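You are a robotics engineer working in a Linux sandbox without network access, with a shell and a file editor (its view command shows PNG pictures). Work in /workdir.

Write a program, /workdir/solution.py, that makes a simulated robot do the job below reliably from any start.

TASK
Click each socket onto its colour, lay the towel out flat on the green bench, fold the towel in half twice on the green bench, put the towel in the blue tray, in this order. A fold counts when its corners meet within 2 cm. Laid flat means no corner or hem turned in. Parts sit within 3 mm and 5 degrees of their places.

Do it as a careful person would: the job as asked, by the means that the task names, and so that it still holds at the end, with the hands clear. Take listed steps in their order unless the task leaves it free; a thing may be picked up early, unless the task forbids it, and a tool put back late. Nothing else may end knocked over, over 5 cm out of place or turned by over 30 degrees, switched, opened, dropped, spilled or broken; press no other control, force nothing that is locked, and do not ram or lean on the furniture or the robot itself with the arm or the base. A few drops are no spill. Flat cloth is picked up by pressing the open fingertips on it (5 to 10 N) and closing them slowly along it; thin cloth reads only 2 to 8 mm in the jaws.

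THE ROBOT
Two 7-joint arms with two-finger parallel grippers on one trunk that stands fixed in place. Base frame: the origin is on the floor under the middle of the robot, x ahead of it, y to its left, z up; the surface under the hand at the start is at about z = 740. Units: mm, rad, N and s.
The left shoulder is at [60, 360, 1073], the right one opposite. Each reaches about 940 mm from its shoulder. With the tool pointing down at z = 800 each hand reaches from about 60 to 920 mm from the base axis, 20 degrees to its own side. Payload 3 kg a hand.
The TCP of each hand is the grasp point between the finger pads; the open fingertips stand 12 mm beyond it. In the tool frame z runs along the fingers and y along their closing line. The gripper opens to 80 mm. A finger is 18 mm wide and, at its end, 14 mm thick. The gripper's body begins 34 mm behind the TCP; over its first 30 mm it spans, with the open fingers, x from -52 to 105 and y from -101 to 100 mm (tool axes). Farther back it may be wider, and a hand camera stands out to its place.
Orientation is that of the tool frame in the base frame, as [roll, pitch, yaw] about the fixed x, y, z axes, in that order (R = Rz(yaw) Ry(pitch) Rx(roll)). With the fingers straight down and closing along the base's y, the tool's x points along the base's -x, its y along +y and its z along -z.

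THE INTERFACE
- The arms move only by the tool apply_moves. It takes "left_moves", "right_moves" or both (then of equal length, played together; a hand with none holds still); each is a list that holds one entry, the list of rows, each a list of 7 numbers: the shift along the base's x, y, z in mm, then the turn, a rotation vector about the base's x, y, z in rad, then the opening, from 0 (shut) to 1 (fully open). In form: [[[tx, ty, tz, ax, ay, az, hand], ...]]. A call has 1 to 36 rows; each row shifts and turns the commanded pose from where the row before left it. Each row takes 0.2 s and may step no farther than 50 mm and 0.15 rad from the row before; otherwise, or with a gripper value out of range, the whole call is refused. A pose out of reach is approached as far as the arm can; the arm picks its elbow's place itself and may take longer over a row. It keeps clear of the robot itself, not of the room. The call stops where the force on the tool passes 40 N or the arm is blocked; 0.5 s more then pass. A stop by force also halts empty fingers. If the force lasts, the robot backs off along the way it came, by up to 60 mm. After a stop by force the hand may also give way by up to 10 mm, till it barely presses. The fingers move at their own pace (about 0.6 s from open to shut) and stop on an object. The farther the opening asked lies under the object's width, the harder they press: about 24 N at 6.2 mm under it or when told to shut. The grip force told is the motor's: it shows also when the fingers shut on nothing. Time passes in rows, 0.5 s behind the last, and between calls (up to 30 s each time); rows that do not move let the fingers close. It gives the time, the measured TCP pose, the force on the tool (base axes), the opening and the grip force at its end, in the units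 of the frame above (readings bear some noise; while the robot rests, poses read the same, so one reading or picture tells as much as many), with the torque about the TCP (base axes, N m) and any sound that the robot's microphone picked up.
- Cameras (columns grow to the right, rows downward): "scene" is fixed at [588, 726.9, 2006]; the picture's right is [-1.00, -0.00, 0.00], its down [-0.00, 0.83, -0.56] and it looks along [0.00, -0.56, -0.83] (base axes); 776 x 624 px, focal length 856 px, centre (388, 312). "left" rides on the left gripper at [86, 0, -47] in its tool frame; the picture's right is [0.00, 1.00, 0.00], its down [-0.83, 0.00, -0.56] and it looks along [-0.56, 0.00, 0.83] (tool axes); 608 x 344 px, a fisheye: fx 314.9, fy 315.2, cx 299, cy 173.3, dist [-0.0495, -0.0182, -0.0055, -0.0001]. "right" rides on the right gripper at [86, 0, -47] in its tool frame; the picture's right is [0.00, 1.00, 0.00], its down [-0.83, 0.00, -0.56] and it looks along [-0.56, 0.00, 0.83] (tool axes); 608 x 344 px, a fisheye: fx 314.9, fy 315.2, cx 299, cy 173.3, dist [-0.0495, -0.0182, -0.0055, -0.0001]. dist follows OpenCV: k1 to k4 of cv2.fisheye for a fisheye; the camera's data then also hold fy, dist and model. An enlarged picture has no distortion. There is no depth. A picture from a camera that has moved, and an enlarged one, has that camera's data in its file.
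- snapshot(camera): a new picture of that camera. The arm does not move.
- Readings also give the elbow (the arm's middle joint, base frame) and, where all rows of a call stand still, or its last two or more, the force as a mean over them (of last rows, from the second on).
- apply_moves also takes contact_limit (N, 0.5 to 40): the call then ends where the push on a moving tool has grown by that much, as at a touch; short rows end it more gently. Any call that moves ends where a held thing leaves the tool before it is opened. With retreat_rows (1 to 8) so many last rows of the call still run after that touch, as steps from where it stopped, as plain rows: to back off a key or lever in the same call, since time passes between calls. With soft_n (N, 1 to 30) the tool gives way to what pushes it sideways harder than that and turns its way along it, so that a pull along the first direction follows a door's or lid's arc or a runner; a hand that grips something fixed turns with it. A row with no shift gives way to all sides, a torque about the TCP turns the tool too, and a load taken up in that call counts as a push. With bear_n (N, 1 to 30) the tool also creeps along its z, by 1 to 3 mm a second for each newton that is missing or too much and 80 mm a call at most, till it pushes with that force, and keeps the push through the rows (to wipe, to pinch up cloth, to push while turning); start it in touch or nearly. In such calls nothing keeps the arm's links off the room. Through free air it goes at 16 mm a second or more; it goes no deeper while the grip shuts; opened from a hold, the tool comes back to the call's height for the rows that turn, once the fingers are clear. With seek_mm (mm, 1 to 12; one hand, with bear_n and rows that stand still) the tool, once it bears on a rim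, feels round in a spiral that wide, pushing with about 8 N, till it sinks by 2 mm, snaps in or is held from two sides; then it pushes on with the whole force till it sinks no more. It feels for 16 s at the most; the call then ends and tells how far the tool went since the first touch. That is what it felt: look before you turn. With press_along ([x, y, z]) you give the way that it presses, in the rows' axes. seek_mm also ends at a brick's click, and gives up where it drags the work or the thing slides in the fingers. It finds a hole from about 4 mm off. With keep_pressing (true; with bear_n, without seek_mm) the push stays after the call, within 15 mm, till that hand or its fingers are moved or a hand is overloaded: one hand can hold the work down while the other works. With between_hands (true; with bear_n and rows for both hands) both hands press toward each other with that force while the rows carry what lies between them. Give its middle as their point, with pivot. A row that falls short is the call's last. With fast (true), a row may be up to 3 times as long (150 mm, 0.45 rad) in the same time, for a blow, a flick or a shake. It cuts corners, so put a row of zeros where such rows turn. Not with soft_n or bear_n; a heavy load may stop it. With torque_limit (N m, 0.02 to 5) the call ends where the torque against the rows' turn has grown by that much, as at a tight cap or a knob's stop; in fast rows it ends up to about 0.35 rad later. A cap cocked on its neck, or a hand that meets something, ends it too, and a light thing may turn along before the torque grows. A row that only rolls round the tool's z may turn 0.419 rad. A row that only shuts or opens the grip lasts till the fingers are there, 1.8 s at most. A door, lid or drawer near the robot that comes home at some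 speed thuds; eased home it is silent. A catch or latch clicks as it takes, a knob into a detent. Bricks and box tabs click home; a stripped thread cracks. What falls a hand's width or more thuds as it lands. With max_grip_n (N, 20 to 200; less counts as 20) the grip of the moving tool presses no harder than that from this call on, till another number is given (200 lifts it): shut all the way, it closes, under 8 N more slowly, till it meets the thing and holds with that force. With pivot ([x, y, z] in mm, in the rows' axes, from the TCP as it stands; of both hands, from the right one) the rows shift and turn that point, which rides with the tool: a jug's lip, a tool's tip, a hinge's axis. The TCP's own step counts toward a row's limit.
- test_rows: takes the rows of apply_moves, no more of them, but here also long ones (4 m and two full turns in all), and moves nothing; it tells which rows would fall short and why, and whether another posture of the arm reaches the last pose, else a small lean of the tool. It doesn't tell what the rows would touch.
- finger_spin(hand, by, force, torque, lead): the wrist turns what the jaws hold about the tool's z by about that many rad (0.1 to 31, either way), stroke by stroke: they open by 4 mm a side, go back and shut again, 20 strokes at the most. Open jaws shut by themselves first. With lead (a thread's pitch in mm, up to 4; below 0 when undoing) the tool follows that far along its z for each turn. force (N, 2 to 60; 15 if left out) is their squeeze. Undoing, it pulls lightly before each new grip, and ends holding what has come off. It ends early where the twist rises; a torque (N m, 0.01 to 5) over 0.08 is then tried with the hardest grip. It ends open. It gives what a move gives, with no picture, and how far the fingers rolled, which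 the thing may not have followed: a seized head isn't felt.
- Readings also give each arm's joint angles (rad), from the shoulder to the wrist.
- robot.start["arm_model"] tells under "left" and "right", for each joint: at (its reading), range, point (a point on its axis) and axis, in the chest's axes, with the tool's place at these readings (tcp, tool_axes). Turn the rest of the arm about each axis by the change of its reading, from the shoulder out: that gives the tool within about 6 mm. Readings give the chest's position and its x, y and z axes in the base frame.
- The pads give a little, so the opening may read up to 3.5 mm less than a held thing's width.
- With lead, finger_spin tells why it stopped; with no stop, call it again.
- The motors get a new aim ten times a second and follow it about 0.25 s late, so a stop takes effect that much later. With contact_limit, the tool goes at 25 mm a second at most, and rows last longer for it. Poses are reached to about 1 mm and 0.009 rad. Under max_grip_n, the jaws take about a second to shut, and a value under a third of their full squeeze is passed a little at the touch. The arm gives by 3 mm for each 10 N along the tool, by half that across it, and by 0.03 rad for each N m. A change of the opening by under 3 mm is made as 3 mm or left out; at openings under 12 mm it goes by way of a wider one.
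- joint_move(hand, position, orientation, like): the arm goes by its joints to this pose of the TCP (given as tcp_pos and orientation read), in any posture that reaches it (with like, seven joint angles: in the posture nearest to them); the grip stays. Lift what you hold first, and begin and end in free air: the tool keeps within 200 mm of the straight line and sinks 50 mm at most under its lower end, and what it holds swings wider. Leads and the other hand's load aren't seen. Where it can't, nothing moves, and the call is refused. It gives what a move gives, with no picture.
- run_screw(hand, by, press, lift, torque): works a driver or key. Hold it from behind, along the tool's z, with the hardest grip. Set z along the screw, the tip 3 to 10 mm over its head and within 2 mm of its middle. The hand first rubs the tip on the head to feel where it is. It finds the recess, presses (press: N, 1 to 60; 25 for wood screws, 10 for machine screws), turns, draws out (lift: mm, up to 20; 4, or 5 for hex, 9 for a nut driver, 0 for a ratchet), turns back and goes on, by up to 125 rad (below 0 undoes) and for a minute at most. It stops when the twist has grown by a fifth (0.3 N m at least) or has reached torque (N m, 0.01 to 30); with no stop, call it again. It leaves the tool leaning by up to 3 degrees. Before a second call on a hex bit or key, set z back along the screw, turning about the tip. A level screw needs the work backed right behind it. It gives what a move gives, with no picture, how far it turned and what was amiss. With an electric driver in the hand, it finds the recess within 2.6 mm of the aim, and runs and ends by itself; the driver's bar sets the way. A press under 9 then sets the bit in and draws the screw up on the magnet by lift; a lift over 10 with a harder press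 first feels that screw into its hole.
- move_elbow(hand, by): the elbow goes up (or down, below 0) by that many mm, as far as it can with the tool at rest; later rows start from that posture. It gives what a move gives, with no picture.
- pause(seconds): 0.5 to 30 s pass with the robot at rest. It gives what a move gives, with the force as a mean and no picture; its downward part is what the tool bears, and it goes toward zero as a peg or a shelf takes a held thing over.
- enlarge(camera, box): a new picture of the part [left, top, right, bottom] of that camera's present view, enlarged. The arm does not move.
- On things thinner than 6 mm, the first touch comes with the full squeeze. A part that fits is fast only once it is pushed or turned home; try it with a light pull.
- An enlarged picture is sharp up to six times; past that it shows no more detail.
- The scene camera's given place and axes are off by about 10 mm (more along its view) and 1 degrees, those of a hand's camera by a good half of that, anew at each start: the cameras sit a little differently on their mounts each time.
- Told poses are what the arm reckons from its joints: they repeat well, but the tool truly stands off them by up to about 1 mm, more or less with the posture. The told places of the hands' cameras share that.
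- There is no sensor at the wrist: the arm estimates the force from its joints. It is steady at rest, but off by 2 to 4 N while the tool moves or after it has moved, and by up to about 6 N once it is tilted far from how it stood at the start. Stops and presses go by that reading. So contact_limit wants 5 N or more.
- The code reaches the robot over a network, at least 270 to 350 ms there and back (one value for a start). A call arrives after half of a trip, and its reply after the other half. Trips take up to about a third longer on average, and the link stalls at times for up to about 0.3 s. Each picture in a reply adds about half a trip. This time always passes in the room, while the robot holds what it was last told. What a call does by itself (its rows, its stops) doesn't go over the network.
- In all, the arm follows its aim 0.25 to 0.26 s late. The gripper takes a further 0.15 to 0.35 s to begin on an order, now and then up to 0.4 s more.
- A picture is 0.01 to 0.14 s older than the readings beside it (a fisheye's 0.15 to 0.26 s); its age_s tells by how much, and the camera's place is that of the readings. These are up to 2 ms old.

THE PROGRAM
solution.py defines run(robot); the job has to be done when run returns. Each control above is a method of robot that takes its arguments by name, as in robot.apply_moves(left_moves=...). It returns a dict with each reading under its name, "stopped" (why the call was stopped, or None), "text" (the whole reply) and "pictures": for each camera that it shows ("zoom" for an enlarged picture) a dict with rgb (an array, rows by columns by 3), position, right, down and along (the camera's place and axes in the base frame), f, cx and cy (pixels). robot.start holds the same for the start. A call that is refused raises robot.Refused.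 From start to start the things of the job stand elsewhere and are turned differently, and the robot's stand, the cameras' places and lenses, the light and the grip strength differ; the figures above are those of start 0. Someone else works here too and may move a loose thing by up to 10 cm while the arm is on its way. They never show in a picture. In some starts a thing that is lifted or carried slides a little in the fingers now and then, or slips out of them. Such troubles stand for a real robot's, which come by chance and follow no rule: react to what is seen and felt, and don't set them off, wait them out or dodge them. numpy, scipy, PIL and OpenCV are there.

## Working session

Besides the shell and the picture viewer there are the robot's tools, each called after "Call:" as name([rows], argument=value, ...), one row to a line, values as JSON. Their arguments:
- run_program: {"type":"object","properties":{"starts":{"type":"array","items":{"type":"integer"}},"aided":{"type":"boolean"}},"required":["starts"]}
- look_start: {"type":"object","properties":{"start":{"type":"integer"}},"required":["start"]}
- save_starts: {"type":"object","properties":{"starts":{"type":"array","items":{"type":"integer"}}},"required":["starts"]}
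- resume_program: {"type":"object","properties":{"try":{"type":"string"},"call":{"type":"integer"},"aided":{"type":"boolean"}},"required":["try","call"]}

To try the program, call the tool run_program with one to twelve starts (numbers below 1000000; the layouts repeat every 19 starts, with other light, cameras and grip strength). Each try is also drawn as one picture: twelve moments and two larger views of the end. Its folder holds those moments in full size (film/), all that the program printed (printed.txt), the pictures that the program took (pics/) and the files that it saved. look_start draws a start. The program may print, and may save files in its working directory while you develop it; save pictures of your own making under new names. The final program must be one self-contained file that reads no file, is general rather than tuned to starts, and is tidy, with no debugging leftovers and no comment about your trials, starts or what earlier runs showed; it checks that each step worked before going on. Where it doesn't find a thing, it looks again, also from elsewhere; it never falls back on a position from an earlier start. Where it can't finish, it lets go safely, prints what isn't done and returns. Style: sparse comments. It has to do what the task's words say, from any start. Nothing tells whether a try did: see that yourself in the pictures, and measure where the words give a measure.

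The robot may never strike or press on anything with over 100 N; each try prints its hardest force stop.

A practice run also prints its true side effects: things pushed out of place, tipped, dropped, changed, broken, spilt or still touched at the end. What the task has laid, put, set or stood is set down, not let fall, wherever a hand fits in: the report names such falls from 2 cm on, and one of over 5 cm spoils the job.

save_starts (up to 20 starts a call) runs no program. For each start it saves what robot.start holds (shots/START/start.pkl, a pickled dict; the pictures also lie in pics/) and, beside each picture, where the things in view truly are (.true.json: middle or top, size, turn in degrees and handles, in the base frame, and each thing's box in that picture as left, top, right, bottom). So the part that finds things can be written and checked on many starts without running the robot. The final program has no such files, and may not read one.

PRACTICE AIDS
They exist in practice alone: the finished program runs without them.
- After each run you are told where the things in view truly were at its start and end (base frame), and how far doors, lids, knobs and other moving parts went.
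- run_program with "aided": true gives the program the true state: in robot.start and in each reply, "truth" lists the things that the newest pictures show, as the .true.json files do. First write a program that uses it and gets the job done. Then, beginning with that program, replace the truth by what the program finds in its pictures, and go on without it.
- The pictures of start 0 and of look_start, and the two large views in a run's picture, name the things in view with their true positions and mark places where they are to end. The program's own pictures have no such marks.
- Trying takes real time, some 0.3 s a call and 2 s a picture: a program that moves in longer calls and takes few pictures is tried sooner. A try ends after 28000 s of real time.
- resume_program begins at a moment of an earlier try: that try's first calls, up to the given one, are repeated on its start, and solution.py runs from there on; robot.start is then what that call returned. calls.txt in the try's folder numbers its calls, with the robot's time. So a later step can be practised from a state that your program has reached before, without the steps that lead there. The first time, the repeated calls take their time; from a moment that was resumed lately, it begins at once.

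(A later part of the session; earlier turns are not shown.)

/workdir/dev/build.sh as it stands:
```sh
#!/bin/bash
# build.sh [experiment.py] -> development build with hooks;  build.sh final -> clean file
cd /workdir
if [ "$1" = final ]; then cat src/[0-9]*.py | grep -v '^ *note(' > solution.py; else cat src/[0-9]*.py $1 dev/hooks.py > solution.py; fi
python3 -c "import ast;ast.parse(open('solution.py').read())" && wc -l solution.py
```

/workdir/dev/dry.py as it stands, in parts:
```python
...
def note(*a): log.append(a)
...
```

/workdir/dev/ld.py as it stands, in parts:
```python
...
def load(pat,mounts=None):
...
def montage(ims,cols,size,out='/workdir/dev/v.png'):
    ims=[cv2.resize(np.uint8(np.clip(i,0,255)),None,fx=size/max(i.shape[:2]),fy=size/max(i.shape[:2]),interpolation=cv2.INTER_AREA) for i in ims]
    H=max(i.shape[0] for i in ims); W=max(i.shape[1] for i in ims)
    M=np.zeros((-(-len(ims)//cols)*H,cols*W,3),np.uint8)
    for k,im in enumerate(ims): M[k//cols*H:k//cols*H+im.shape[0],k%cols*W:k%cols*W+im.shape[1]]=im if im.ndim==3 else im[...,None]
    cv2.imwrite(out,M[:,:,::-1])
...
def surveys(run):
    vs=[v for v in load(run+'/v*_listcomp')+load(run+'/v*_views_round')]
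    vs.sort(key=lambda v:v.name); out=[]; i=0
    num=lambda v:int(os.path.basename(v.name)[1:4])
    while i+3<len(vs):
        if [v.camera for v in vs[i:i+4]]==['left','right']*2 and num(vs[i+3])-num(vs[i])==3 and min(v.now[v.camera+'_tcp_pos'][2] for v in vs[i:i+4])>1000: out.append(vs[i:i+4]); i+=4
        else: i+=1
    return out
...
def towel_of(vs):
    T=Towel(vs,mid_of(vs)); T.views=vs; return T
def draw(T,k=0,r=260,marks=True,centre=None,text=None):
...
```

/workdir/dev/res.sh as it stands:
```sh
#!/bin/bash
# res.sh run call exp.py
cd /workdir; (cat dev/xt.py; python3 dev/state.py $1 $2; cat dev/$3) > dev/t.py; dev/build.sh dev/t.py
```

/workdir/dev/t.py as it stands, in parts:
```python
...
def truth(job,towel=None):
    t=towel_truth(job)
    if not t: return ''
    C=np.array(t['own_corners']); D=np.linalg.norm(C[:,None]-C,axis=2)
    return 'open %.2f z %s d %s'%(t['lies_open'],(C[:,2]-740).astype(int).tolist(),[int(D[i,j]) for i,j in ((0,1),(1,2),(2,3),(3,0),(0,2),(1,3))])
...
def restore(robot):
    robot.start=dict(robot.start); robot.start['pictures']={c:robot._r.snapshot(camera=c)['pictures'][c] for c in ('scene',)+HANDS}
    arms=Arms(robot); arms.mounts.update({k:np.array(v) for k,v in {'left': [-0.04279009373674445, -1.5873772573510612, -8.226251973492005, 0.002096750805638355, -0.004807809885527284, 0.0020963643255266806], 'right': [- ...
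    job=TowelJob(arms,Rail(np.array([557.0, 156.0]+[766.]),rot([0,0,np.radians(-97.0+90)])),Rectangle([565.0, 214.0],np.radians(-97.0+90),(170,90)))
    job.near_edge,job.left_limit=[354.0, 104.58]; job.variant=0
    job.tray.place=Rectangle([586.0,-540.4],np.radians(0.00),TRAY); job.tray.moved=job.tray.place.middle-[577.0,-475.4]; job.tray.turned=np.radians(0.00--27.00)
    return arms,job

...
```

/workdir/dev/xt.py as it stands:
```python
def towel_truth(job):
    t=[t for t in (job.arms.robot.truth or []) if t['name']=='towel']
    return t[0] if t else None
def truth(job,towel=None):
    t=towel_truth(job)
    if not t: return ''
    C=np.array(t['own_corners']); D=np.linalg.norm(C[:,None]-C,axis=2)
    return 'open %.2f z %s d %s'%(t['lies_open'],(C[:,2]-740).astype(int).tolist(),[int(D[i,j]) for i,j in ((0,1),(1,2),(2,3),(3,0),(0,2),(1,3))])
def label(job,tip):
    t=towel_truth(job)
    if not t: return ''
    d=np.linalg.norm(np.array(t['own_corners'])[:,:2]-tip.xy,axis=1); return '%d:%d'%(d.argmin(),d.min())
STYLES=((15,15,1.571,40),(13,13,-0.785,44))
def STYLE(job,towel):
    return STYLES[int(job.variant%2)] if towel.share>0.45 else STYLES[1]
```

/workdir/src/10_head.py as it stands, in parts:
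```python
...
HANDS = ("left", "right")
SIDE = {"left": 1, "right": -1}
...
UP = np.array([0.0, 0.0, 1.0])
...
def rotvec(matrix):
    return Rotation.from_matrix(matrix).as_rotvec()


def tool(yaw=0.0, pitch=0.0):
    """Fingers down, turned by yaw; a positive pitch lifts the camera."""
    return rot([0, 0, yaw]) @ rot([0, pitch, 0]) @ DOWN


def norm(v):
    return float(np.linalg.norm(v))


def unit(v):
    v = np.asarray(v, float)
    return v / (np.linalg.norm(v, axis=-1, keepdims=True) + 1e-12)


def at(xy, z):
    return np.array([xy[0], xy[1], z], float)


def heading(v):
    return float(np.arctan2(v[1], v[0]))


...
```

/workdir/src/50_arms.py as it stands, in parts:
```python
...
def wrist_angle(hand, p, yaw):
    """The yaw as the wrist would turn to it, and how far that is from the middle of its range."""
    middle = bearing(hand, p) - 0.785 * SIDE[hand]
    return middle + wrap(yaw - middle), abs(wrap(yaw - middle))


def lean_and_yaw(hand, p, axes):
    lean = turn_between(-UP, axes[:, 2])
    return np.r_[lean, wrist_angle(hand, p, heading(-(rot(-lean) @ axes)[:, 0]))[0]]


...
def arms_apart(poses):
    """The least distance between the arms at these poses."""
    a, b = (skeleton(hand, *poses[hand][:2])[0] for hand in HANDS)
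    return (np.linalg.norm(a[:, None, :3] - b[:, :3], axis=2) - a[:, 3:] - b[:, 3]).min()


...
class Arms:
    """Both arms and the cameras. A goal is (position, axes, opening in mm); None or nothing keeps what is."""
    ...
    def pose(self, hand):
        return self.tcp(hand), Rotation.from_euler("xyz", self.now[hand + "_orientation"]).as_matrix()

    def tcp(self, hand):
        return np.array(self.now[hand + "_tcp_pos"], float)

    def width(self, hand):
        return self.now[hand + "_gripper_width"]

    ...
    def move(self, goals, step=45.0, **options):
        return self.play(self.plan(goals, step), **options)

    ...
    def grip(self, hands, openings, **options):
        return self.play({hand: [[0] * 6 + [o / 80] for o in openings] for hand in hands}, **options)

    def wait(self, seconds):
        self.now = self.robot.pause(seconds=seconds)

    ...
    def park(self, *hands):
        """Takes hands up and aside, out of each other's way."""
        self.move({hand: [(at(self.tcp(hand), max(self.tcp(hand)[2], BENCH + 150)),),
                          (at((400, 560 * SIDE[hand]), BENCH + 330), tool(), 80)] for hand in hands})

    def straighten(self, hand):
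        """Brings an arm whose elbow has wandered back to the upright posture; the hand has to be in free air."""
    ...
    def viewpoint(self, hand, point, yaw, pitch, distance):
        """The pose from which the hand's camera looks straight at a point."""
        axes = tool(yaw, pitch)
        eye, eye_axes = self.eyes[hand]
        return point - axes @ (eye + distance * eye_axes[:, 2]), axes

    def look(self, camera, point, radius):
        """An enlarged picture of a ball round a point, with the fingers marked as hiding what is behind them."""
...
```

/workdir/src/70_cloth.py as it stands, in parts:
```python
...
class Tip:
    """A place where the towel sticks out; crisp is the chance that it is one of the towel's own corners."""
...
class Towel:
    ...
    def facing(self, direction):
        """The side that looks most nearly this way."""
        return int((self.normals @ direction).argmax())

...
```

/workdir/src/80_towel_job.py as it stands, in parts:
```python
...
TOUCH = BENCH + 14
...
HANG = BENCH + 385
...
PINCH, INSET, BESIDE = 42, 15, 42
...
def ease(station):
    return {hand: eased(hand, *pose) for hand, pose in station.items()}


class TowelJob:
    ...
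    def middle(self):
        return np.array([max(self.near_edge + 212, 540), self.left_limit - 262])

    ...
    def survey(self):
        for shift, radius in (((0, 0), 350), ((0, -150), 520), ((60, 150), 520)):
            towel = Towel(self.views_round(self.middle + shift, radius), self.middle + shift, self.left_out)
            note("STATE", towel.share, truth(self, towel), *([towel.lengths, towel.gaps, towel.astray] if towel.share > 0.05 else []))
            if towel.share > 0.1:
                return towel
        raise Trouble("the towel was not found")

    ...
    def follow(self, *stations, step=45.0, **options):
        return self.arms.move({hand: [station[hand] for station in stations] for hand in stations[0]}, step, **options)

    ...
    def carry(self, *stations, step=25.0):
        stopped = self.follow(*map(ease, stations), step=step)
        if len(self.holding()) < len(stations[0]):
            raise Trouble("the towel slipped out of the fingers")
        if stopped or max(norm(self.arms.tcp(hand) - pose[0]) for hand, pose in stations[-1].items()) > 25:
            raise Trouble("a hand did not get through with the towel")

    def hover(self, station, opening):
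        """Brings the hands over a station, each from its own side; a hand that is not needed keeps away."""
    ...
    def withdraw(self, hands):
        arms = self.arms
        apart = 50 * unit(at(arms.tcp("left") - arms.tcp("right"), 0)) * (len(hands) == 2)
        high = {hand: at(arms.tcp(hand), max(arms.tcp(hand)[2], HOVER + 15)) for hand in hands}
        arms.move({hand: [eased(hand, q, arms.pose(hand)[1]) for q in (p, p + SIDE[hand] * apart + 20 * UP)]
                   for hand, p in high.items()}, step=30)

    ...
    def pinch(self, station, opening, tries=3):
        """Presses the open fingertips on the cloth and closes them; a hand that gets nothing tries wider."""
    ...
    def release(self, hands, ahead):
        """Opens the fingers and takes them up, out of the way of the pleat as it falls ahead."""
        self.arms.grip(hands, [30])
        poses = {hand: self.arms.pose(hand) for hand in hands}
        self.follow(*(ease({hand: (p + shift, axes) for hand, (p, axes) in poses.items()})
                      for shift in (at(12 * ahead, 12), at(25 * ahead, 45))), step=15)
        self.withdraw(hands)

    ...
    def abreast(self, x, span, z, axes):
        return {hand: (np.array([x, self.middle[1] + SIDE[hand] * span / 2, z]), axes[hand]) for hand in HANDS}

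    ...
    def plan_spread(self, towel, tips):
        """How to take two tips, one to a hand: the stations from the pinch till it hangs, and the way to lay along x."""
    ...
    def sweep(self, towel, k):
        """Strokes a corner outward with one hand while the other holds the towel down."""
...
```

Call:
resume_program(try="037_start7", call=104, aided=true)

```text
start 7: the program ran to its end; ended at 309 s after 35 calls; force stops 0; side effects: towel tray was pushed out of place; picture: runs/038_start7/film.png
truly, at the start (base frame, mm): socket rail middle [557.0, 156.0, 763.0], turned -97.0 degrees; banded socket middle [556.0, 210.0, 768.0], turned 107.0 degrees; banded socket middle [682.0, 209.0, 768.0], turned -20.0 degrees; banded socket middle [636.0, 276.0, 768.0], turned 40.0 degrees; banded socket middle [676.0, 288.0, 768.0], turned -67.0 degrees; banded socket middle [722.0, 249.0, 768.0], turned -139.0 degrees; banded socket middle [627.0, 209.0, 768.0], turned -10.0 degrees; banded socket middle [399.0, 252.0, 768.0], turned -150.0 degrees; banded socket middle [548.0, 288.0, 768.0], turned 127.0 degrees; towel middle [534.0, -50.0, 761.0], its own corners [[547.0, -87.0, 741.0], [635.0, -8.0, 742.0], [557.0, 22.0, 741.0], [451.0, -161.0, 743.0]], 21% lying open; green bench top [770.0, -110.0, 740.0], turned -90.0 degrees; towel tray top [578.0, -475.0, 744.0], turned -117.0 degrees; socket board middle [565.0, 214.0, 746.0], turned -97.0 degrees; blue tray middle [578.0, -475.0, 755.0], turned -117.0 degrees
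truly, at the end (base frame, mm): socket rail middle [557.0, 156.0, 763.0], turned -97.0 degrees; banded socket middle [556.0, 210.0, 768.0], turned 107.0 degrees; banded socket middle [682.0, 209.0, 768.0], turned -20.0 degrees; banded socket middle [636.0, 276.0, 768.0], turned 40.0 degrees; banded socket middle [676.0, 288.0, 768.0], turned -67.0 degrees; banded socket middle [722.0, 249.0, 768.0], turned -139.0 degrees; banded socket middle [627.0, 209.0, 768.0], turned -10.0 degrees; banded socket middle [399.0, 252.0, 768.0], turned -150.0 degrees; banded socket middle [548.0, 288.0, 768.0], turned 127.0 degrees; towel middle [585.0, -153.0, 741.0], its own corners [[754.0, -354.0, 741.0], [746.0, -14.0, 741.0], [412.0, 45.0, 741.0], [383.0, -316.0, 741.0]], 99% lying open; green bench top [770.0, -110.0, 740.0], turned -90.0 degrees; towel tray top [586.0, -540.0, 744.0], turned -90.0 degrees; socket board middle [565.0, 214.0, 746.0], turned -97.0 degrees
```

```bash
cd /workdir; grep -E 'PEEK|STATE|bear|Trace|Error' runs/038_start7/log.txt | cut -c1-170; cat dev/pics.py; python3 dev/pics.py peek 400 3
```

```text
STATE 1.00 open 0.98 z [1, 1, 1, -1] d [338, 339, 357, 374, 524, 469] [364.2,376.4,374.9,374.2] [2.3,4.2,5.8,28.8] [4.4,2.1,2.4,1.6]
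PEEK before open 0.98 z [1, 1, 1, -1] d [338, 339, 357, 374, 524, 469]
  #14 t=278 10 {'bear_n': 5} (l [677.6,-77.3,752.9] (2 -1 7) 0.00 24)  
PEEK rolled open 0.95 z [1, 1, 1, -1] d [323, 319, 357, 374, 524, 441]
  #22 t=294 12 {'bear_n': 5} (l [746.4,-19.2,752.8] (0 0 6) 0.00 24)  
PEEK drawn open 0.99 z [1, 1, 1, 1] d [340, 339, 362, 372, 525, 472]
STATE 1.01 open 0.99 z [1, 1, 1, 1] d [340, 339, 362, 372, 525, 472] [369.8,370.4,377.3,377.4] [2.4,5.8,4.4,29.8] [2.94,1.31,2.2,1.28]
exec(open('/workdir/dev/ld.py').read())
r=os.path.basename(sorted(glob.glob('/workdir/runs/*'))[-1])
ims=[v.img for v in load(r+'/v*') if v.name.endswith(tuple(x+'.pkl' for x in sys.argv[1].split(','))) and (v.camera!='scene' or len(sys.argv)>4)]
montage(ims,int(sys.argv[3]) if len(sys.argv)>3 else 4,int(sys.argv[2]) if len(sys.argv)>2 else 330)
```

View /workdir/dev/v.png

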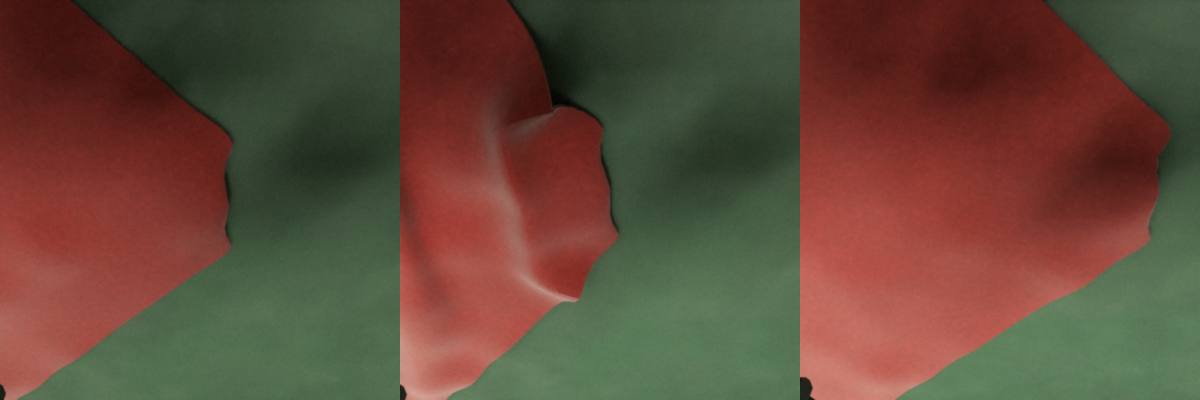

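```bash
cd /workdir && cat > dev/x14.py <<'E'
def over_edge(job,stations,sweep=40):
    self=job; arms=job.arms
    self.hover(stations[0], PINCH)
    self.pinch(stations[0], PINCH, tries=2)
    self.carry({hand: (p + 30 * UP, axes) for hand, (p, axes) in stations[0].items()}, *stations[1:], step=40)
    axes = {hand: pose[1] for hand, pose in stations[-1].items()}
    taut = self.follow(self.abreast(self.middle[0], 400, HANG, axes), step=4, contact_limit=5)
    span = norm(arms.tcp("left") - arms.tcp("right")) - (12 if taut else 0)
    note("taut", span, [arms.width(hand) for hand in HANDS])
    x0=self.near_edge-35
    self.carry(self.abreast(x0,span,HANG,axes),self.abreast(x0,span,HANG-100,axes)); shot(job,'hang')
    P=np.linspace([x0,HANG-100],[self.middle[0]+165-sweep/4,TOUCH+13],7)
    self.carry(*(self.abreast(x,span,z,axes) for x,z in P[1:5])); shot(job,'mid')
    self.carry(*(self.abreast(x,span,z,axes) for x,z in P[5:])); shot(job,'laid')
    arms.grip(HANDS,[30]); shot(job,'open')
    if sweep:
        arms.move({h:(arms.tcp(h)+[sweep,0,-6],) for h in HANDS},step=10); self.withdraw(HANDS)
    else: self.release(HANDS,np.array([1.,0]))
def shot(job,name):
    job.arms.look('scene',at(job.middle-[60,0],800),330); note('PEEK',name,truth(job))
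def corner_tips(T,side):
    ks=sorted((side,(side+1)%4),key=lambda k:-T.corners[k][1])
    return {h:Tip(T.outline,int(np.linalg.norm(T.outline-T.corners[k],axis=1).argmin()),1) for h,k in zip(HANDS,ks)}
def run(robot):
    arms,job=restore(robot); T=job.survey()
    st,lay=job.plan_spread(T,corner_tips(T,T.facing([-1,0]))); over_edge(job,st)
    T=job.survey()
    if T.gaps.max()>12:
        job.sweep(T,int(T.gaps.argmax())); T=job.survey()
E
dev/res.sh 037_start7 104 x14.py
```

```text
1974 solution.py
```

Call:
resume_program(try="037_start7", call=104, aided=true)

```text
start 7: the program ran to its end; ended at 345 s after 46 calls; force stops 0; side effects: towel tray was pushed out of place; picture: runs/039_start7/film.png
truly, at the start (base frame, mm): socket rail middle [557.0, 156.0, 763.0], turned -97.0 degrees; banded socket middle [556.0, 210.0, 768.0], turned 107.0 degrees; banded socket middle [682.0, 209.0, 768.0], turned -20.0 degrees; banded socket middle [636.0, 276.0, 768.0], turned 40.0 degrees; banded socket middle [676.0, 288.0, 768.0], turned -67.0 degrees; banded socket middle [722.0, 249.0, 768.0], turned -139.0 degrees; banded socket middle [627.0, 209.0, 768.0], turned -10.0 degrees; banded socket middle [399.0, 252.0, 768.0], turned -150.0 degrees; banded socket middle [548.0, 288.0, 768.0], turned 127.0 degrees; towel middle [534.0, -50.0, 761.0], its own corners [[547.0, -87.0, 741.0], [635.0, -8.0, 742.0], [557.0, 22.0, 741.0], [451.0, -161.0, 743.0]], 21% lying open; green bench top [770.0, -110.0, 740.0], turned -90.0 degrees; towel tray top [578.0, -475.0, 744.0], turned -117.0 degrees; socket board middle [565.0, 214.0, 746.0], turned -97.0 degrees; blue tray middle [578.0, -475.0, 755.0], turned -117.0 degrees
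truly, at the end (base frame, mm): socket rail middle [557.0, 156.0, 763.0], turned -97.0 degrees; banded socket middle [556.0, 210.0, 768.0], turned 107.0 degrees; banded socket middle [682.0, 209.0, 768.0], turned -20.0 degrees; banded socket middle [636.0, 276.0, 768.0], turned 40.0 degrees; banded socket middle [676.0, 288.0, 768.0], turned -67.0 degrees; banded socket middle [722.0, 249.0, 768.0], turned -139.0 degrees; banded socket middle [627.0, 209.0, 768.0], turned -10.0 degrees; banded socket middle [399.0, 252.0, 768.0], turned -150.0 degrees; banded socket middle [548.0, 288.0, 768.0], turned 127.0 degrees; towel middle [567.0, -157.0, 741.0], its own corners [[374.0, -336.0, 741.0], [409.0, 20.0, 768.0], [752.0, 23.0, 741.0], [749.0, -348.0, 751.0]], 99% lying open; green bench top [770.0, -110.0, 740.0], turned -90.0 degrees; towel tray top [586.0, -540.0, 744.0], turned -90.0 degrees; socket board middle [565.0, 214.0, 746.0], turned -97.0 degrees
```

```bash
cd /workdir; r=$(ls runs | tail -1); grep -E 'PEEK|STATE|pinched|taut|##|Trace|Error|Trouble' runs/$r/log.txt | cut -c1-190; cat > dev/mix.py <<'E'
exec(open('/workdir/dev/ld.py').read())
# mix.py [run] [size] [cols]: surveys and shots of a run in order
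r=sys.argv[1] if len(sys.argv)>1 and sys.argv[1]!='-' else os.path.basename(sorted(glob.glob('/workdir/runs/*'))[-1])
it=[(v.name,v.img) for v in load(r+'/v*') if v.name.endswith(('shot.pkl','peek.pkl','fold.pkl')) and (v.camera=='scene')!=v.name.endswith('peek.pkl')]
for vs in surveys(r):
    T=towel_of(vs)
    if T.share>0.05: it.append((vs[0].name,draw(T,1,r=240,text='%s %.2f'%(os.path.basename(vs[0].name)[:4],T.share))))
montage([i for _,i in sorted(it,key=lambda x:x[0])],int(sys.argv[3]) if len(sys.argv)>3 else 4,int(sys.argv[2]) if len(sys.argv)>2 else 380)
E
python3 dev/mix.py
```

```text
STATE 1.00 open 0.98 z [1, 1, 1, -1] d [338, 339, 357, 374, 524, 469] [364.2,376.0,375.0,374.1] [2.5,4.3,5.9,28.6] [4.3,2.0,2.4,1.6]
pinched (3.10 2.40)
taut 277.01 (2.80 2.40)
PEEK hang open 0.10 z [-86, -58, 268, 245] d [293, 330, 320, 331, 492, 405]
PEEK mid open 0.65 z [-92, -59, 96, 72] d [358, 305, 318, 276, 466, 422]
PEEK laid open 0.91 z [1, 28, 12, 2] d [359, 311, 315, 319, 497, 421]
PEEK open open 0.95 z [1, 28, 7, 2] d [359, 310, 316, 318, 496, 422]
STATE 0.99 open 0.97 z [1, 28, 1, 10] d [359, 339, 321, 325, 519, 425] [376.7,375.6,367.8,369.7] [27.0,6.2,36.8,7.9] [2.2,5.5,11.6,1.8]
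## sweep right [741.2,-348.9] 36.83
STATE 1.02 open 0.99 z [1, 28, 1, 11] d [358, 344, 371, 375, 521, 501] [377.8,380.1,371.7,369.5] [26.2,5.5,3.3,5.6] [2.65,0.79,3.17,1.78]
```

View /workdir/dev/v.png

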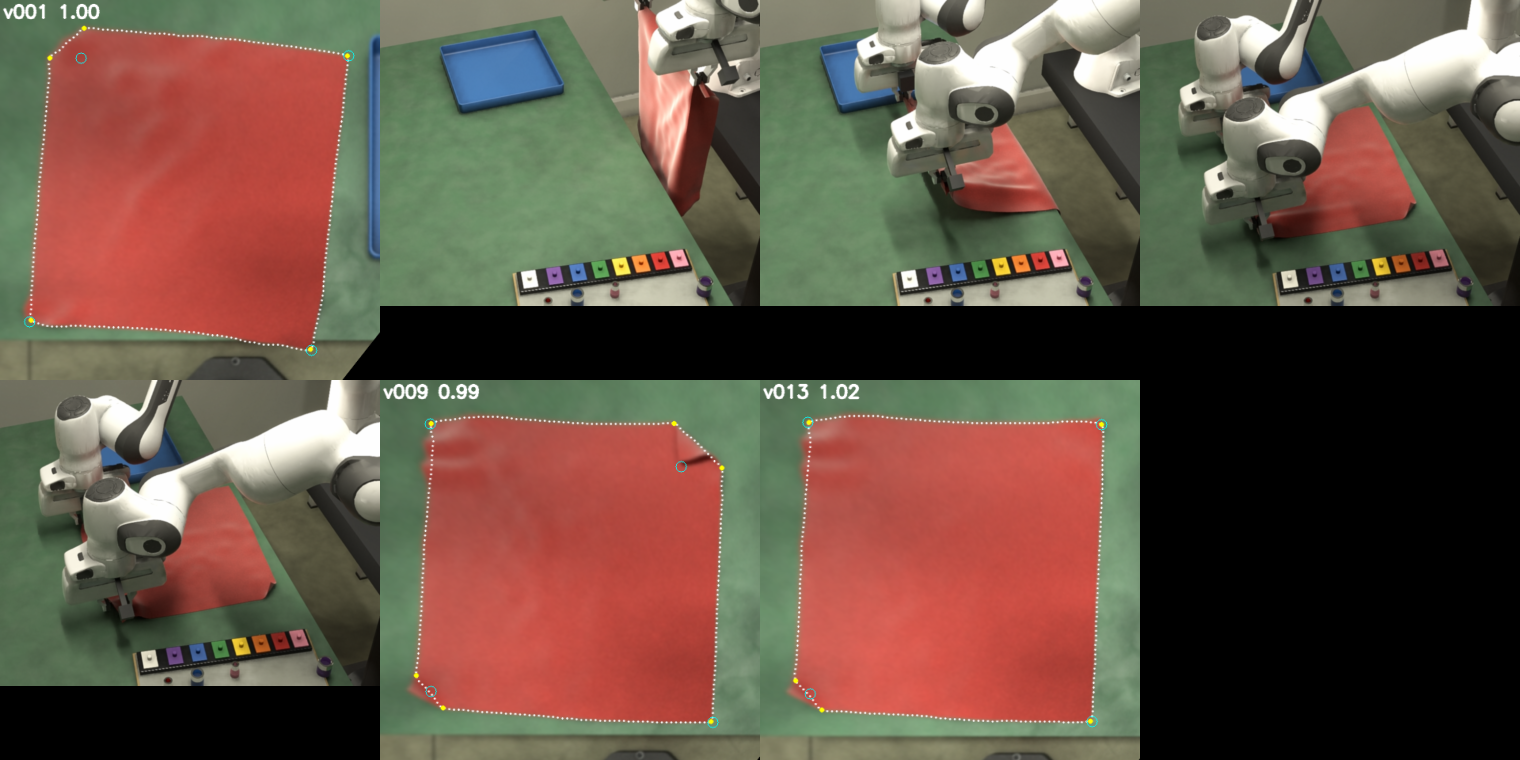

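```bash
cd /workdir && head -3 runs/039_start7/calls.txt | cut -c1-200; tail -3 runs/039_start7/calls.txt | cut -c1-200; cat > dev/x15.py <<'E'
def peek(job,hand,xy,out,name):
    arms=job.arms; yaw=min((wrist_angle(hand,xy,heading(out)+f) for f in (1.57,-1.57)),key=lambda w:w[1])[0]
    p,axes=arms.viewpoint(hand,at(xy,745),yaw,-0.1,170); arms.move({hand:[(at(arms.tcp(hand),max(arms.tcp(hand)[2],800)),),(p,axes,80)]})
    arms.look(hand,at(xy,745),55); arms.look('scene',at(job.middle,745),300); note('PEEK',name,truth(job))
def run(robot):
    arms,job=restore(robot); T=job.survey(); k=int(T.gaps.argmax()); c=T.corners[k]; out=unit(T.normals[k]+T.normals[k-1]); hand='left'
    peek(job,hand,c-25*out,out,'before')
    job.sweep(T,k); arms.park('right'); peek(job,hand,c-25*out,out,'swept')
    w=job.withdraw
    def slow(hands): arms.wait(30); w(hands)
    job.withdraw=slow
    job.sweep(T,k); arms.park('right'); peek(job,hand,c-25*out,out,'held')
    arms.wait(20); peek(job,hand,c-25*out,out,'later')
    job.survey()
E
dev/res.sh 037_start7 104 x15.py
```

```text
1 1.7 s apply_moves
2 2.0 s enlarge
3 2.5 s enlarge
148 343.6 s apply_moves
149 343.9 s enlarge
150 344.4 s enlarge
1959 solution.py
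```

Call:
resume_program(try="039_start7", call=148, aided=true)

```text
start 7: the program ran to its end; ended at 473 s after 47 calls; force stops 0; side effects: towel tray was pushed out of place; picture: runs/040_start7/film.png
truly, at the start (base frame, mm): socket rail middle [557.0, 156.0, 763.0], turned -97.0 degrees; banded socket middle [556.0, 210.0, 768.0], turned 107.0 degrees; banded socket middle [682.0, 209.0, 768.0], turned -20.0 degrees; banded socket middle [636.0, 276.0, 768.0], turned 40.0 degrees; banded socket middle [676.0, 288.0, 768.0], turned -67.0 degrees; banded socket middle [722.0, 249.0, 768.0], turned -139.0 degrees; banded socket middle [627.0, 209.0, 768.0], turned -10.0 degrees; banded socket middle [399.0, 252.0, 768.0], turned -150.0 degrees; banded socket middle [548.0, 288.0, 768.0], turned 127.0 degrees; towel middle [534.0, -50.0, 761.0], its own corners [[547.0, -87.0, 741.0], [635.0, -8.0, 742.0], [557.0, 22.0, 741.0], [451.0, -161.0, 743.0]], 21% lying open; green bench top [770.0, -110.0, 740.0], turned -90.0 degrees; towel tray top [578.0, -475.0, 744.0], turned -117.0 degrees; socket board middle [565.0, 214.0, 746.0], turned -97.0 degrees; blue tray middle [578.0, -475.0, 755.0], turned -117.0 degrees
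truly, at the end (base frame, mm): socket rail middle [557.0, 156.0, 763.0], turned -97.0 degrees; banded socket middle [556.0, 210.0, 768.0], turned 107.0 degrees; banded socket middle [682.0, 209.0, 768.0], turned -20.0 degrees; banded socket middle [636.0, 276.0, 768.0], turned 40.0 degrees; banded socket middle [676.0, 288.0, 768.0], turned -67.0 degrees; banded socket middle [722.0, 249.0, 768.0], turned -139.0 degrees; banded socket middle [627.0, 209.0, 768.0], turned -10.0 degrees; banded socket middle [399.0, 252.0, 768.0], turned -150.0 degrees; banded socket middle [548.0, 288.0, 768.0], turned 127.0 degrees; towel middle [567.0, -157.0, 741.0], its own corners [[374.0, -336.0, 741.0], [396.0, 33.0, 760.0], [752.0, 23.0, 741.0], [749.0, -348.0, 751.0]], 99% lying open; green bench top [770.0, -110.0, 740.0], turned -90.0 degrees; towel tray top [586.0, -540.0, 744.0], turned -90.0 degrees; socket board middle [565.0, 214.0, 746.0], turned -97.0 degrees
```

```bash
cd /workdir; r=$(ls runs | tail -1); grep -E 'PEEK|STATE|pinched|taut|##|Trace|Error|Trouble' runs/$r/log.txt | cut -c1-190; python3 dev/mix.py - 330 6
```

```text
STATE 1.01 open 0.99 z [1, 28, 1, 11] d [358, 344, 371, 375, 521, 501] [377.6,378.7,371.8,368.5] [25.9,5.2,2.8,5.3] [3.0,0.8,4.3,1.7]
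PEEK before open 0.99 z [1, 28, 1, 11] d [358, 344, 371, 375, 521, 501]
## sweep left [389.7,40.7] 25.92
PEEK swept open 0.99 z [1, 20, 1, 11] d [371, 356, 371, 375, 521, 520]
## sweep left [389.7,40.7] 25.92
PEEK held open 0.99 z [1, 20, 1, 11] d [370, 356, 371, 375, 521, 519]
PEEK later open 0.99 z [1, 20, 1, 11] d [370, 356, 371, 375, 521, 519]
STATE 1.02 open 0.99 z [1, 20, 1, 11] d [370, 356, 371, 375, 521, 519] [377.3,380.8,371.8,369.2] [10.0,6.0,3.3,5.3] [2.28,0.92,3.72,1.99]
```

View /workdir/dev/v.png

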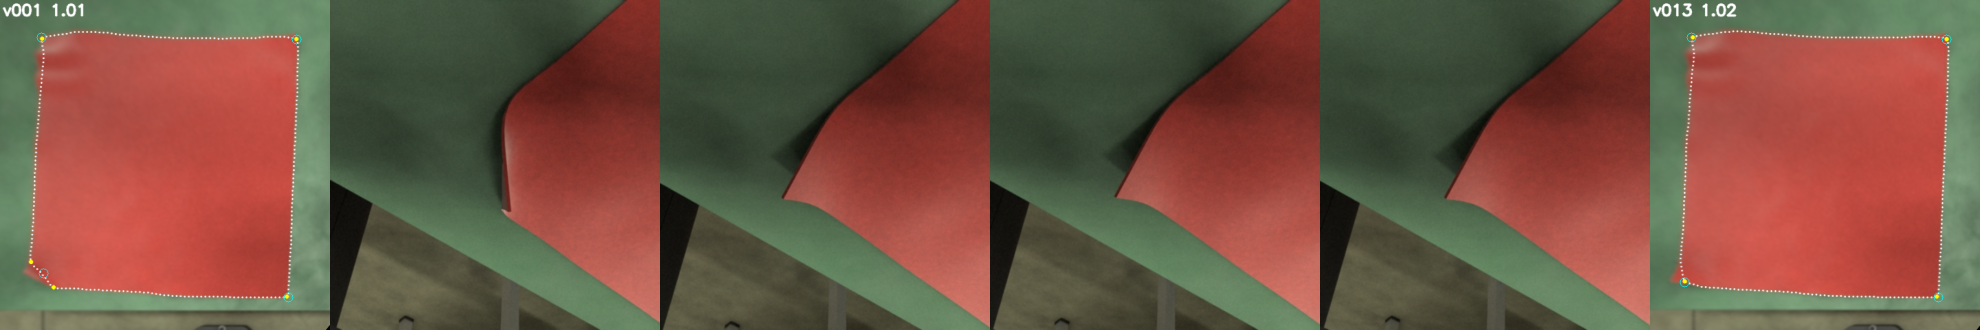

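```bash
cd /workdir
cat > dev/x16.py <<'E'
def run(robot):
    arms=Arms(robot)
    for my in (-240,-100):
      for yl,yr in ((-1.57,1.57),(1.57,-1.57),(-1.57,-1.57)):
        Y={'left':yl,'right':yr}
        st=lambda x,z:ease({h:(np.array([x,my+SIDE[h]*140,z]),tool(Y[h])) for h in HANDS})
        arms.move({h:[st(540,HANG)[h]+(0,)] for h in HANDS})
        for h in HANDS: arms.straighten(h)
        for x,z in ((330,HANG),(260,HANG),(230,HANG),(230,HANG-100),(300,HANG-140)):
            s=st(x,z); stop=arms.move({h:[s[h]] for h in HANDS},step=30)
            note('AT',my,yl,yr,x,z,[(norm(arms.tcp(h)-s[h][0]),norm(rotvec(arms.pose(h)[1]@s[h][1].T)),norm(lean_and_yaw(h,*s[h])[:3])) for h in HANDS],arms_apart(s),stop)
            if z==HANG-100: arms.look('scene',np.array([300,my,1000.]),450)
E
cat dev/xt.py dev/x16.py > dev/t.py; dev/build.sh dev/t.py
```

```text
1948 solution.py
```

Call:
run_program(starts=[2], aided=true)

```text
start 2: the program ran to its end; ended at 120 s after 47 calls; force stops 0; side effects: none; picture: runs/041_start2/film.png
truly, at the start (base frame, mm): socket rail middle [572.0, 67.0, 762.0], turned -97.0 degrees; banded socket middle [508.0, 159.0, 768.0], turned -169.0 degrees; banded socket middle [552.0, 249.0, 768.0], turned 40.0 degrees; banded socket middle [368.0, 245.0, 768.0], turned -154.0 degrees; banded socket middle [513.0, 227.0, 768.0], turned 58.0 degrees; banded socket middle [471.0, 163.0, 768.0], turned -65.0 degrees; banded socket middle [306.0, 188.0, 768.0], turned -114.0 degrees; banded socket middle [423.0, 287.0, 753.0], turned -1.0 degrees; banded socket middle [363.0, 138.0, 768.0], turned 154.0 degrees; towel middle [466.0, -168.0, 760.0], its own corners [[490.0, -194.0, 741.0], [544.0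, -95.0, 750.0], [424.0, -86.0, 741.0], [405.0, -312.0, 769.0]], 28% lying open; green bench top [670.0, -160.0, 740.0], turned -90.0 degrees; towel tray top [447.0, -415.0, 744.0], turned -91.0 degrees; socket board middle [469.0, 167.0, 746.0], turned -91.0 degrees; blue tray middle [447.0, -415.0, 755.0], turned -91.0 degrees
truly, at the end (base frame, mm): socket rail middle [572.0, 67.0, 762.0], turned -97.0 degrees; banded socket middle [508.0, 159.0, 768.0], turned -169.0 degrees; banded socket middle [552.0, 249.0, 768.0], turned 40.0 degrees; banded socket middle [368.0, 245.0, 768.0], turned -154.0 degrees; banded socket middle [513.0, 227.0, 768.0], turned 58.0 degrees; banded socket middle [471.0, 163.0, 768.0], turned -65.0 degrees; banded socket middle [306.0, 188.0, 768.0], turned -114.0 degrees; banded socket middle [423.0, 287.0, 753.0], turned -1.0 degrees; banded socket middle [363.0, 138.0, 768.0], turned 154.0 degrees; towel middle [466.0, -168.0, 760.0], its own corners [[490.0, -194.0, 741.0], [544.0, -95.0, 750.0], [424.0, -86.0, 741.0], [405.0, -312.0, 769.0]], 28% lying open; green bench top [670.0, -160.0, 740.0], turned -90.0 degrees; towel tray top [447.0, -415.0, 744.0], turned -91.0 degrees; socket board middle [469.0, 167.0, 746.0], turned -91.0 degrees; blue tray middle [447.0, -415.0, 755.0], turned -91.0 degrees
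```

```bash
cd /workdir; r=$(ls runs | tail -1); grep -E '^AT|Trace|Error|Trouble' runs/$r/log.txt | cut -c1-190; python3 dev/pics.py run 420 3 1
```

```text
AT -240 -1.57 1.57 330 1125.00 ((1.22 0.01 0.00) (0.22 0.01 0.00)) 153.23 None
AT -240 -1.57 1.57 260 1125.00 ((1.35 0.00 0.00) (1.00 0.01 0.00)) 151.03 None
AT -240 -1.57 1.57 230 1125.00 ((0.33 0.00 0.00) (0.71 0.00 0.00)) 149.52 None
AT -240 -1.57 1.57 230 1025.00 ((1.30 0.00 0.00) (1.18 0.00 0.40)) 146.40 None
AT -240 -1.57 1.57 300 985.00 ((1.35 0.00 0.00) (0.73 0.00 0.25)) 145.66 None
AT -240 1.57 -1.57 330 1125.00 ((1.30 0.00 0.00) (1.64 0.01 0.00)) 50.00 None
AT -240 1.57 -1.57 260 1125.00 ((0.92 0.00 0.00) (0.79 0.01 0.00)) 50.00 None
AT -240 1.57 -1.57 230 1125.00 ((0.24 0.01 0.00) (0.57 0.01 0.00)) 50.00 None
AT -240 1.57 -1.57 230 1025.00 ((0.95 0.00 0.00) (0.51 0.00 0.40)) 58.10 None
AT -240 1.57 -1.57 300 985.00 ((0.44 0.01 0.00) (0.70 0.01 0.25)) 53.43 None
AT -240 -1.57 -1.57 330 1125.00 ((1.17 0.01 0.00) (0.82 0.01 0.00)) 116.31 None
AT -240 -1.57 -1.57 260 1125.00 ((0.81 0.01 0.00) (0.59 0.01 0.00)) 116.31 None
AT -240 -1.57 -1.57 230 1125.00 ((1.02 0.01 0.00) (1.00 0.01 0.00)) 116.31 None
AT -240 -1.57 -1.57 230 1025.00 ((0.57 0.00 0.00) (1.00 0.00 0.40)) 122.95 None
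AT -240 -1.57 -1.57 300 985.00 ((0.91 0.00 0.00) (0.90 0.01 0.25)) 119.07 None
AT -100 -1.57 1.57 330 1125.00 ((0.92 0.01 0.00) (0.71 0.01 0.00)) 156.00 None
AT -100 -1.57 1.57 260 1125.00 ((0.95 0.00 0.00) (0.22 0.01 0.00)) 156.00 None
AT -100 -1.57 1.57 230 1125.00 ((0.94 0.01 0.00) (0.46 0.00 0.00)) 156.00 None
AT -100 -1.57 1.57 230 1025.00 ((0.84 0.00 0.00) (0.33 0.00 0.25)) 130.02 None
AT -100 -1.57 1.57 300 985.00 ((0.86 0.01 0.00) (0.59 0.00 0.15)) 143.61 None
AT -100 1.57 -1.57 330 1125.00 ((2.01 0.01 0.00) (2.28 0.01 0.00)) 50.00 None
AT -100 1.57 -1.57 260 1125.00 ((0.37 0.01 0.00) (0.46 0.01 0.00)) 50.00 None
AT -100 1.57 -1.57 230 1125.00 ((0.42 0.00 0.00) (0.45 0.01 0.00)) 50.00 None
AT -100 1.57 -1.57 230 1025.00 ((0.93 0.01 0.00) (0.51 0.01 0.25)) 41.63 None
AT -100 1.57 -1.57 300 985.00 ((0.86 0.01 0.00) (1.11 0.00 0.15)) 45.55 None
AT -100 -1.57 -1.57 330 1125.00 ((0.49 0.01 0.00) (0.45 0.00 0.00)) 116.31 None
AT -100 -1.57 -1.57 260 1125.00 ((0.79 0.00 0.00) (0.44 0.01 0.00)) 116.31 None
AT -100 -1.57 -1.57 230 1125.00 ((0.32 0.01 0.00) (0.62 0.00 0.00)) 116.31 None
AT -100 -1.57 -1.57 230 1025.00 ((0.60 0.01 0.00) (0.95 0.00 0.25)) 111.01 None
AT -100 -1.57 -1.57 300 985.00 ((0.41 0.01 0.00) (0.99 0.01 0.15)) 113.36 None
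```

View /workdir/dev/v.png

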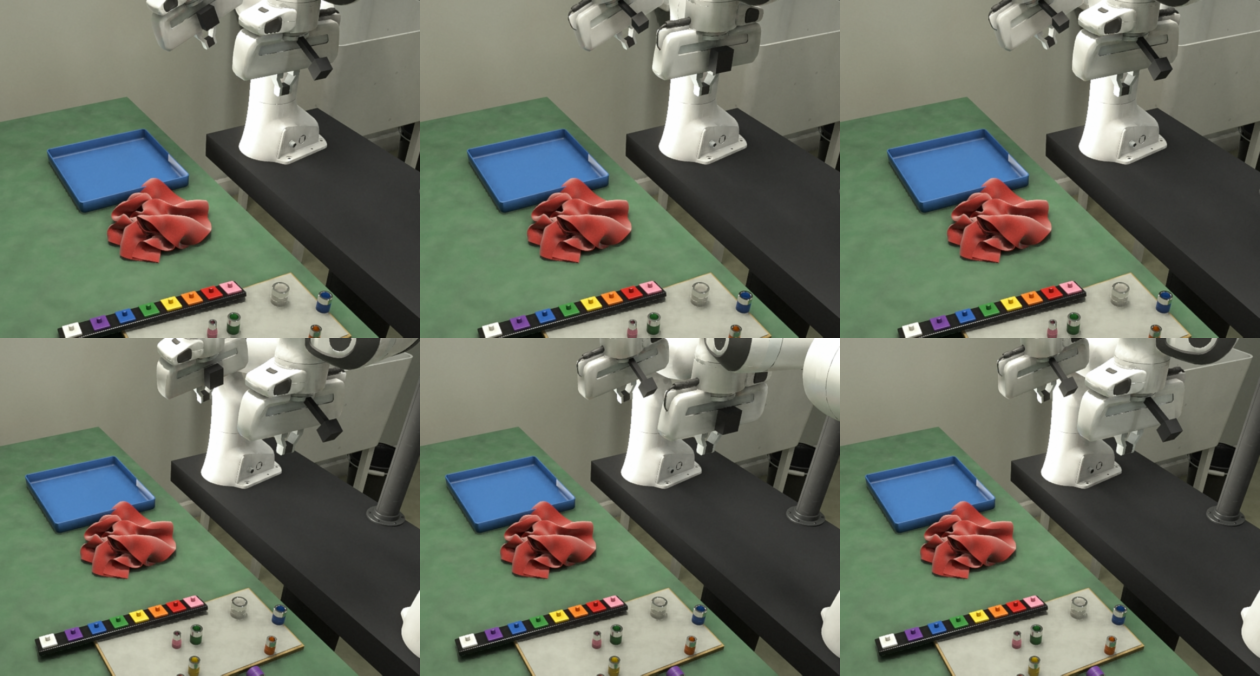

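```bash
cd /workdir && grep -B7 -A4 'did not get through' runs/037_start2/log.txt | cut -c1-330; grep -h -E 'left the tool' runs/0[0-3]*/log.txt | sed -E 's/^ +#[0-9]+ //' | cut -c1-210 | awk '{print}' | tail -30; grep -l 'left the tool' runs/*/log.txt | wc -l
```

```text
  #112 t=269 3 {'contact_limit': 9} (l [532.9,-28.0,756.5] (-1 -1 0) 41.60 0) (r [443.0,-287.2,754.3] (-1 1 0) 41.50 0)  
  #113 t=274 10 {'bear_n': 7} (l [534.4,-28.7,754.3] (-1 -1 8) 2.40 21) (r [443.1,-286.6,754.2] (-1 1 2) 1.90 34)  
pinched (2.40 1.90)
  #114 t=278 14  (l [538.6,-112.3,1122.2] (-1 -1 -2) 2.30 21) (r [539.9,-362.6,1122.1] (1 0 -1) 1.90 34)  
  #115 t=280 19 {'contact_limit': 5} (l [539.5,-99.4,1122.5] (0 -2 0) 2.30 22) (r [539.7,-375.8,1122.4] (0 3 1) 1.90 34) stopped in row 5 (right hand): the force on the tool changed by as much as was asked; the commanded pose now lies on the row's line, as far along as t 
taut 264.40 (2.30 1.90)
  #116 t=282 36  (l [661.4,-102.8,1122.6] (0 0 -2) 2.30 21) (r [682.2,-373.1,1124.1] (1 2 1) 1.90 34)  
TROUBLE a hand did not get through with the towel
  #117 t=285 7  (l [662.3,-103.1,817.9] (-1 0 0) 2.30 21) (r [681.7,-373.0,815.0] (0 2 2) 1.90 34)  
  #118 t=288 11 {'contact_limit': 9} (l [662.4,-102.7,763.3] (1 -1 2) 2.30 21) (r [681.3,-373.1,764.3] (2 1 2) 1.90 34)  
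  #119 t=290 1  (l [661.8,-102.9,762.0] (0 -2 1) 40.30 0) (r [681.0,-373.0,763.7] (2 1 1) 39.90 0)  
  #120 t=292 5  (l [658.7,-52.5,850.5] (-1 -1 -1) 40.30 0) (r [685.5,-423.1,850.1] (0 1 0) 39.90 0)  
t=56.7 n=9 {'bear_n': 6} ('l', [526.5, -106.7, 760.5], [-1.2, 0.2, 2.9], 22.6, 1.6) stopped in row 4 (left hand): the held thing left the tool; the commanded pose is now the  
t=347 4  (l [585.2,212.4,847.3] (-1 -1 -3) 0.00 34) stopped in row 4 (left hand): the held thing left the tool; the commanded pose is now the measured one 
TROUBLE a hand did not get through: stopped in row 4 (left hand): the held thing left the tool; the commanded pose is now the measured one
t=162 4  (l [541.7,279.9,846.9] (0 0 1) 0.00 24) stopped in row 4 (left hand): the held thing left the tool; the commanded pose is now the measured one 
TROUBLE a hand did not get through: stopped in row 4 (left hand): the held thing left the tool; the commanded pose is now the measured one
t=152 9 {'bear_n': 6} (l [505.9,-144.6,756.3] (0 -1 2) 5.90 2) (r [389.2,-429.9,754.5] (0 0 1) 8.40 0) stopped in row 6 (left hand): the held thing left the tool; the commanded pose is now the measured one 
t=146 12  (l [467.8,-111.7,846.8] (-1 -1 0) 0.00 22) (r [400.9,-461.7,848.7] (0 1 1) 1.60 32) stopped in row 3 (left hand): the held thing left the tool; the commanded pose is now the measured one 
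t=300 9 {'bear_n': 6} (l [778.5,122.4,754.2] (-1 0 0) 3.20 0) (r [780.6,-182.7,754.3] (1 0 2) 2.70 0) stopped in row 6 (left hand): the held thing left the tool; the commanded pose is now the measured one 
t=98 10 {'bear_n': 6} (l [588.1,57.8,758.0] (1 0 2) 8.60 0) (r [521.0,-119.2,754.4] (-1 0 2) 6.60 1) stopped in row 7 (left hand): the held thing left the tool; the commanded pose is now the measured one 
t=207 14  (l [650.0,86.2,839.5] (-2 0 0) 2.60 28) (r [339.6,74.4,835.9] (0 0 0) 0.00 16) stopped in row 3 (right hand): the held thing left the tool; the commanded pose is now the measured one 
t=586 9 {'bear_n': 6} (l [337.3,30.4,754.4] (0 -1 1) 5.00 0) (r [345.2,-273.5,754.4] (-2 0 0) 4.70 1) stopped in row 6 (right hand): the held thing left the tool; the commanded pose is now the measured one 
t=486 9 {'bear_n': 8} (l [456.2,132.5,756.1] (-1 -1 3) 6.10 5) (r [473.6,-183.2,757.0] (0 3 2) 5.60 3) stopped in row 6 (left hand): the held thing left the tool; the commanded pose is now the measured one 
t=509 4  (l [446.9,99.6,785.2] (-1 1 -1) 0.00 26) (r [466.9,-189.3,786.5] (0 -1 0) 2.50 33) stopped in row 4 (left hand): the held thing left the tool; the commanded pose is now the measured one 
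t=453 10 {'bear_n': 8} (l [434.0,103.3,755.6] (0 -5 2) 6.00 4) (r [453.8,-160.0,757.7] (-1 7 4) 9.00 12) stopped in row 6 (left hand): the held thing left the tool; the commanded pose is now the measured one 
t=416 19 {'bear_n': 8} (l [747.5,88.1,755.0] (-2 -1 1) 5.10 2) (r [755.8,-61.0,754.6] (0 0 1) 6.10 24) stopped in row 16 (left hand): the held thing left the tool; the commanded pose is now the measured one 
t=332 13  (l [480.9,136.1,848.3] (-1 0 0) 9.50 33) (r [476.6,-200.7,848.4] (0 0 1) 0.00 24) stopped in row 4 (right hand): the held thing left the tool; the commanded pose is now the measured one 
t=369 10 {'bear_n': 7} (l [438.4,130.6,759.4] (0 1 1) 20.00 4) (r [716.4,0.8,755.7] (0 0 3) 17.90 1) stopped in row 5 (left hand): the held thing left the tool; the commanded pose is now the measured one 
t=461 9 {'bear_n': 7} (l [609.9,101.0,754.0] (0 0 0) 8.40 0) (r [485.3,-198.1,754.3] (0 0 2) 6.00 0) stopped in row 6 (left hand): the held thing left the tool; the commanded pose is now the measured one 
t=158 10 {'bear_n': 7} (l [723.0,-40.7,760.1] (-1 -1 5) 6.30 14) (r [586.8,-256.5,756.7] (0 1 2) 3.80 1) stopped in row 7 (right hand): the held thing left the tool; the commanded pose is now the measured one 
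t=343 9 {'bear_n': 7} (l [405.9,28.1,754.2] (0 -1 1) 10.10 15) (r [394.0,-307.2,757.1] (-1 0 3) 5.90 2) stopped in row 6 (right hand): the held thing left the tool; the commanded pose is now the measured one 
t=402 15  (l [539.3,27.2,857.5] (1 -1 -1) 0.00 11) (r [385.2,-158.8,858.0] (-1 -1 0) 2.10 5) stopped in row 4 (left hand): the held thing left the tool; the commanded pose is now the measured one 
t=163 10 {'bear_n': 7} (l [660.9,-38.6,758.6] (0 -1 1) 10.50 1) (r [356.3,-212.4,755.0] (1 -1 1) 11.50 0) stopped in row 6 (left hand): the held thing left the tool; the commanded pose is now the measured one 
t=342 10 {'bear_n': 7} (l [465.1,34.6,755.8] (-1 -1 0) 5.00 1) (r [360.7,-293.5,755.0] (0 0 2) 3.10 3) stopped in row 7 (left hand): the held thing left the tool; the commanded pose is now the measured one 
t=462 10 {'bear_n': 7} (l [349.8,45.5,754.3] (-1 0 2) 9.70 0) (r [378.2,-235.3,754.0] (-4 0 2) 10.10 1) stopped in row 6 (left hand): the held thing left the tool; the commanded pose is now the measured one 
t=127 15  (l [633.0,50.3,887.6] (-1 0 1) 3.00 21) (r [596.5,-132.1,888.0] (1 0 0) 0.00 15) stopped in row 5 (right hand): the held thing left the tool; the commanded pose is now the measured one 
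16
```

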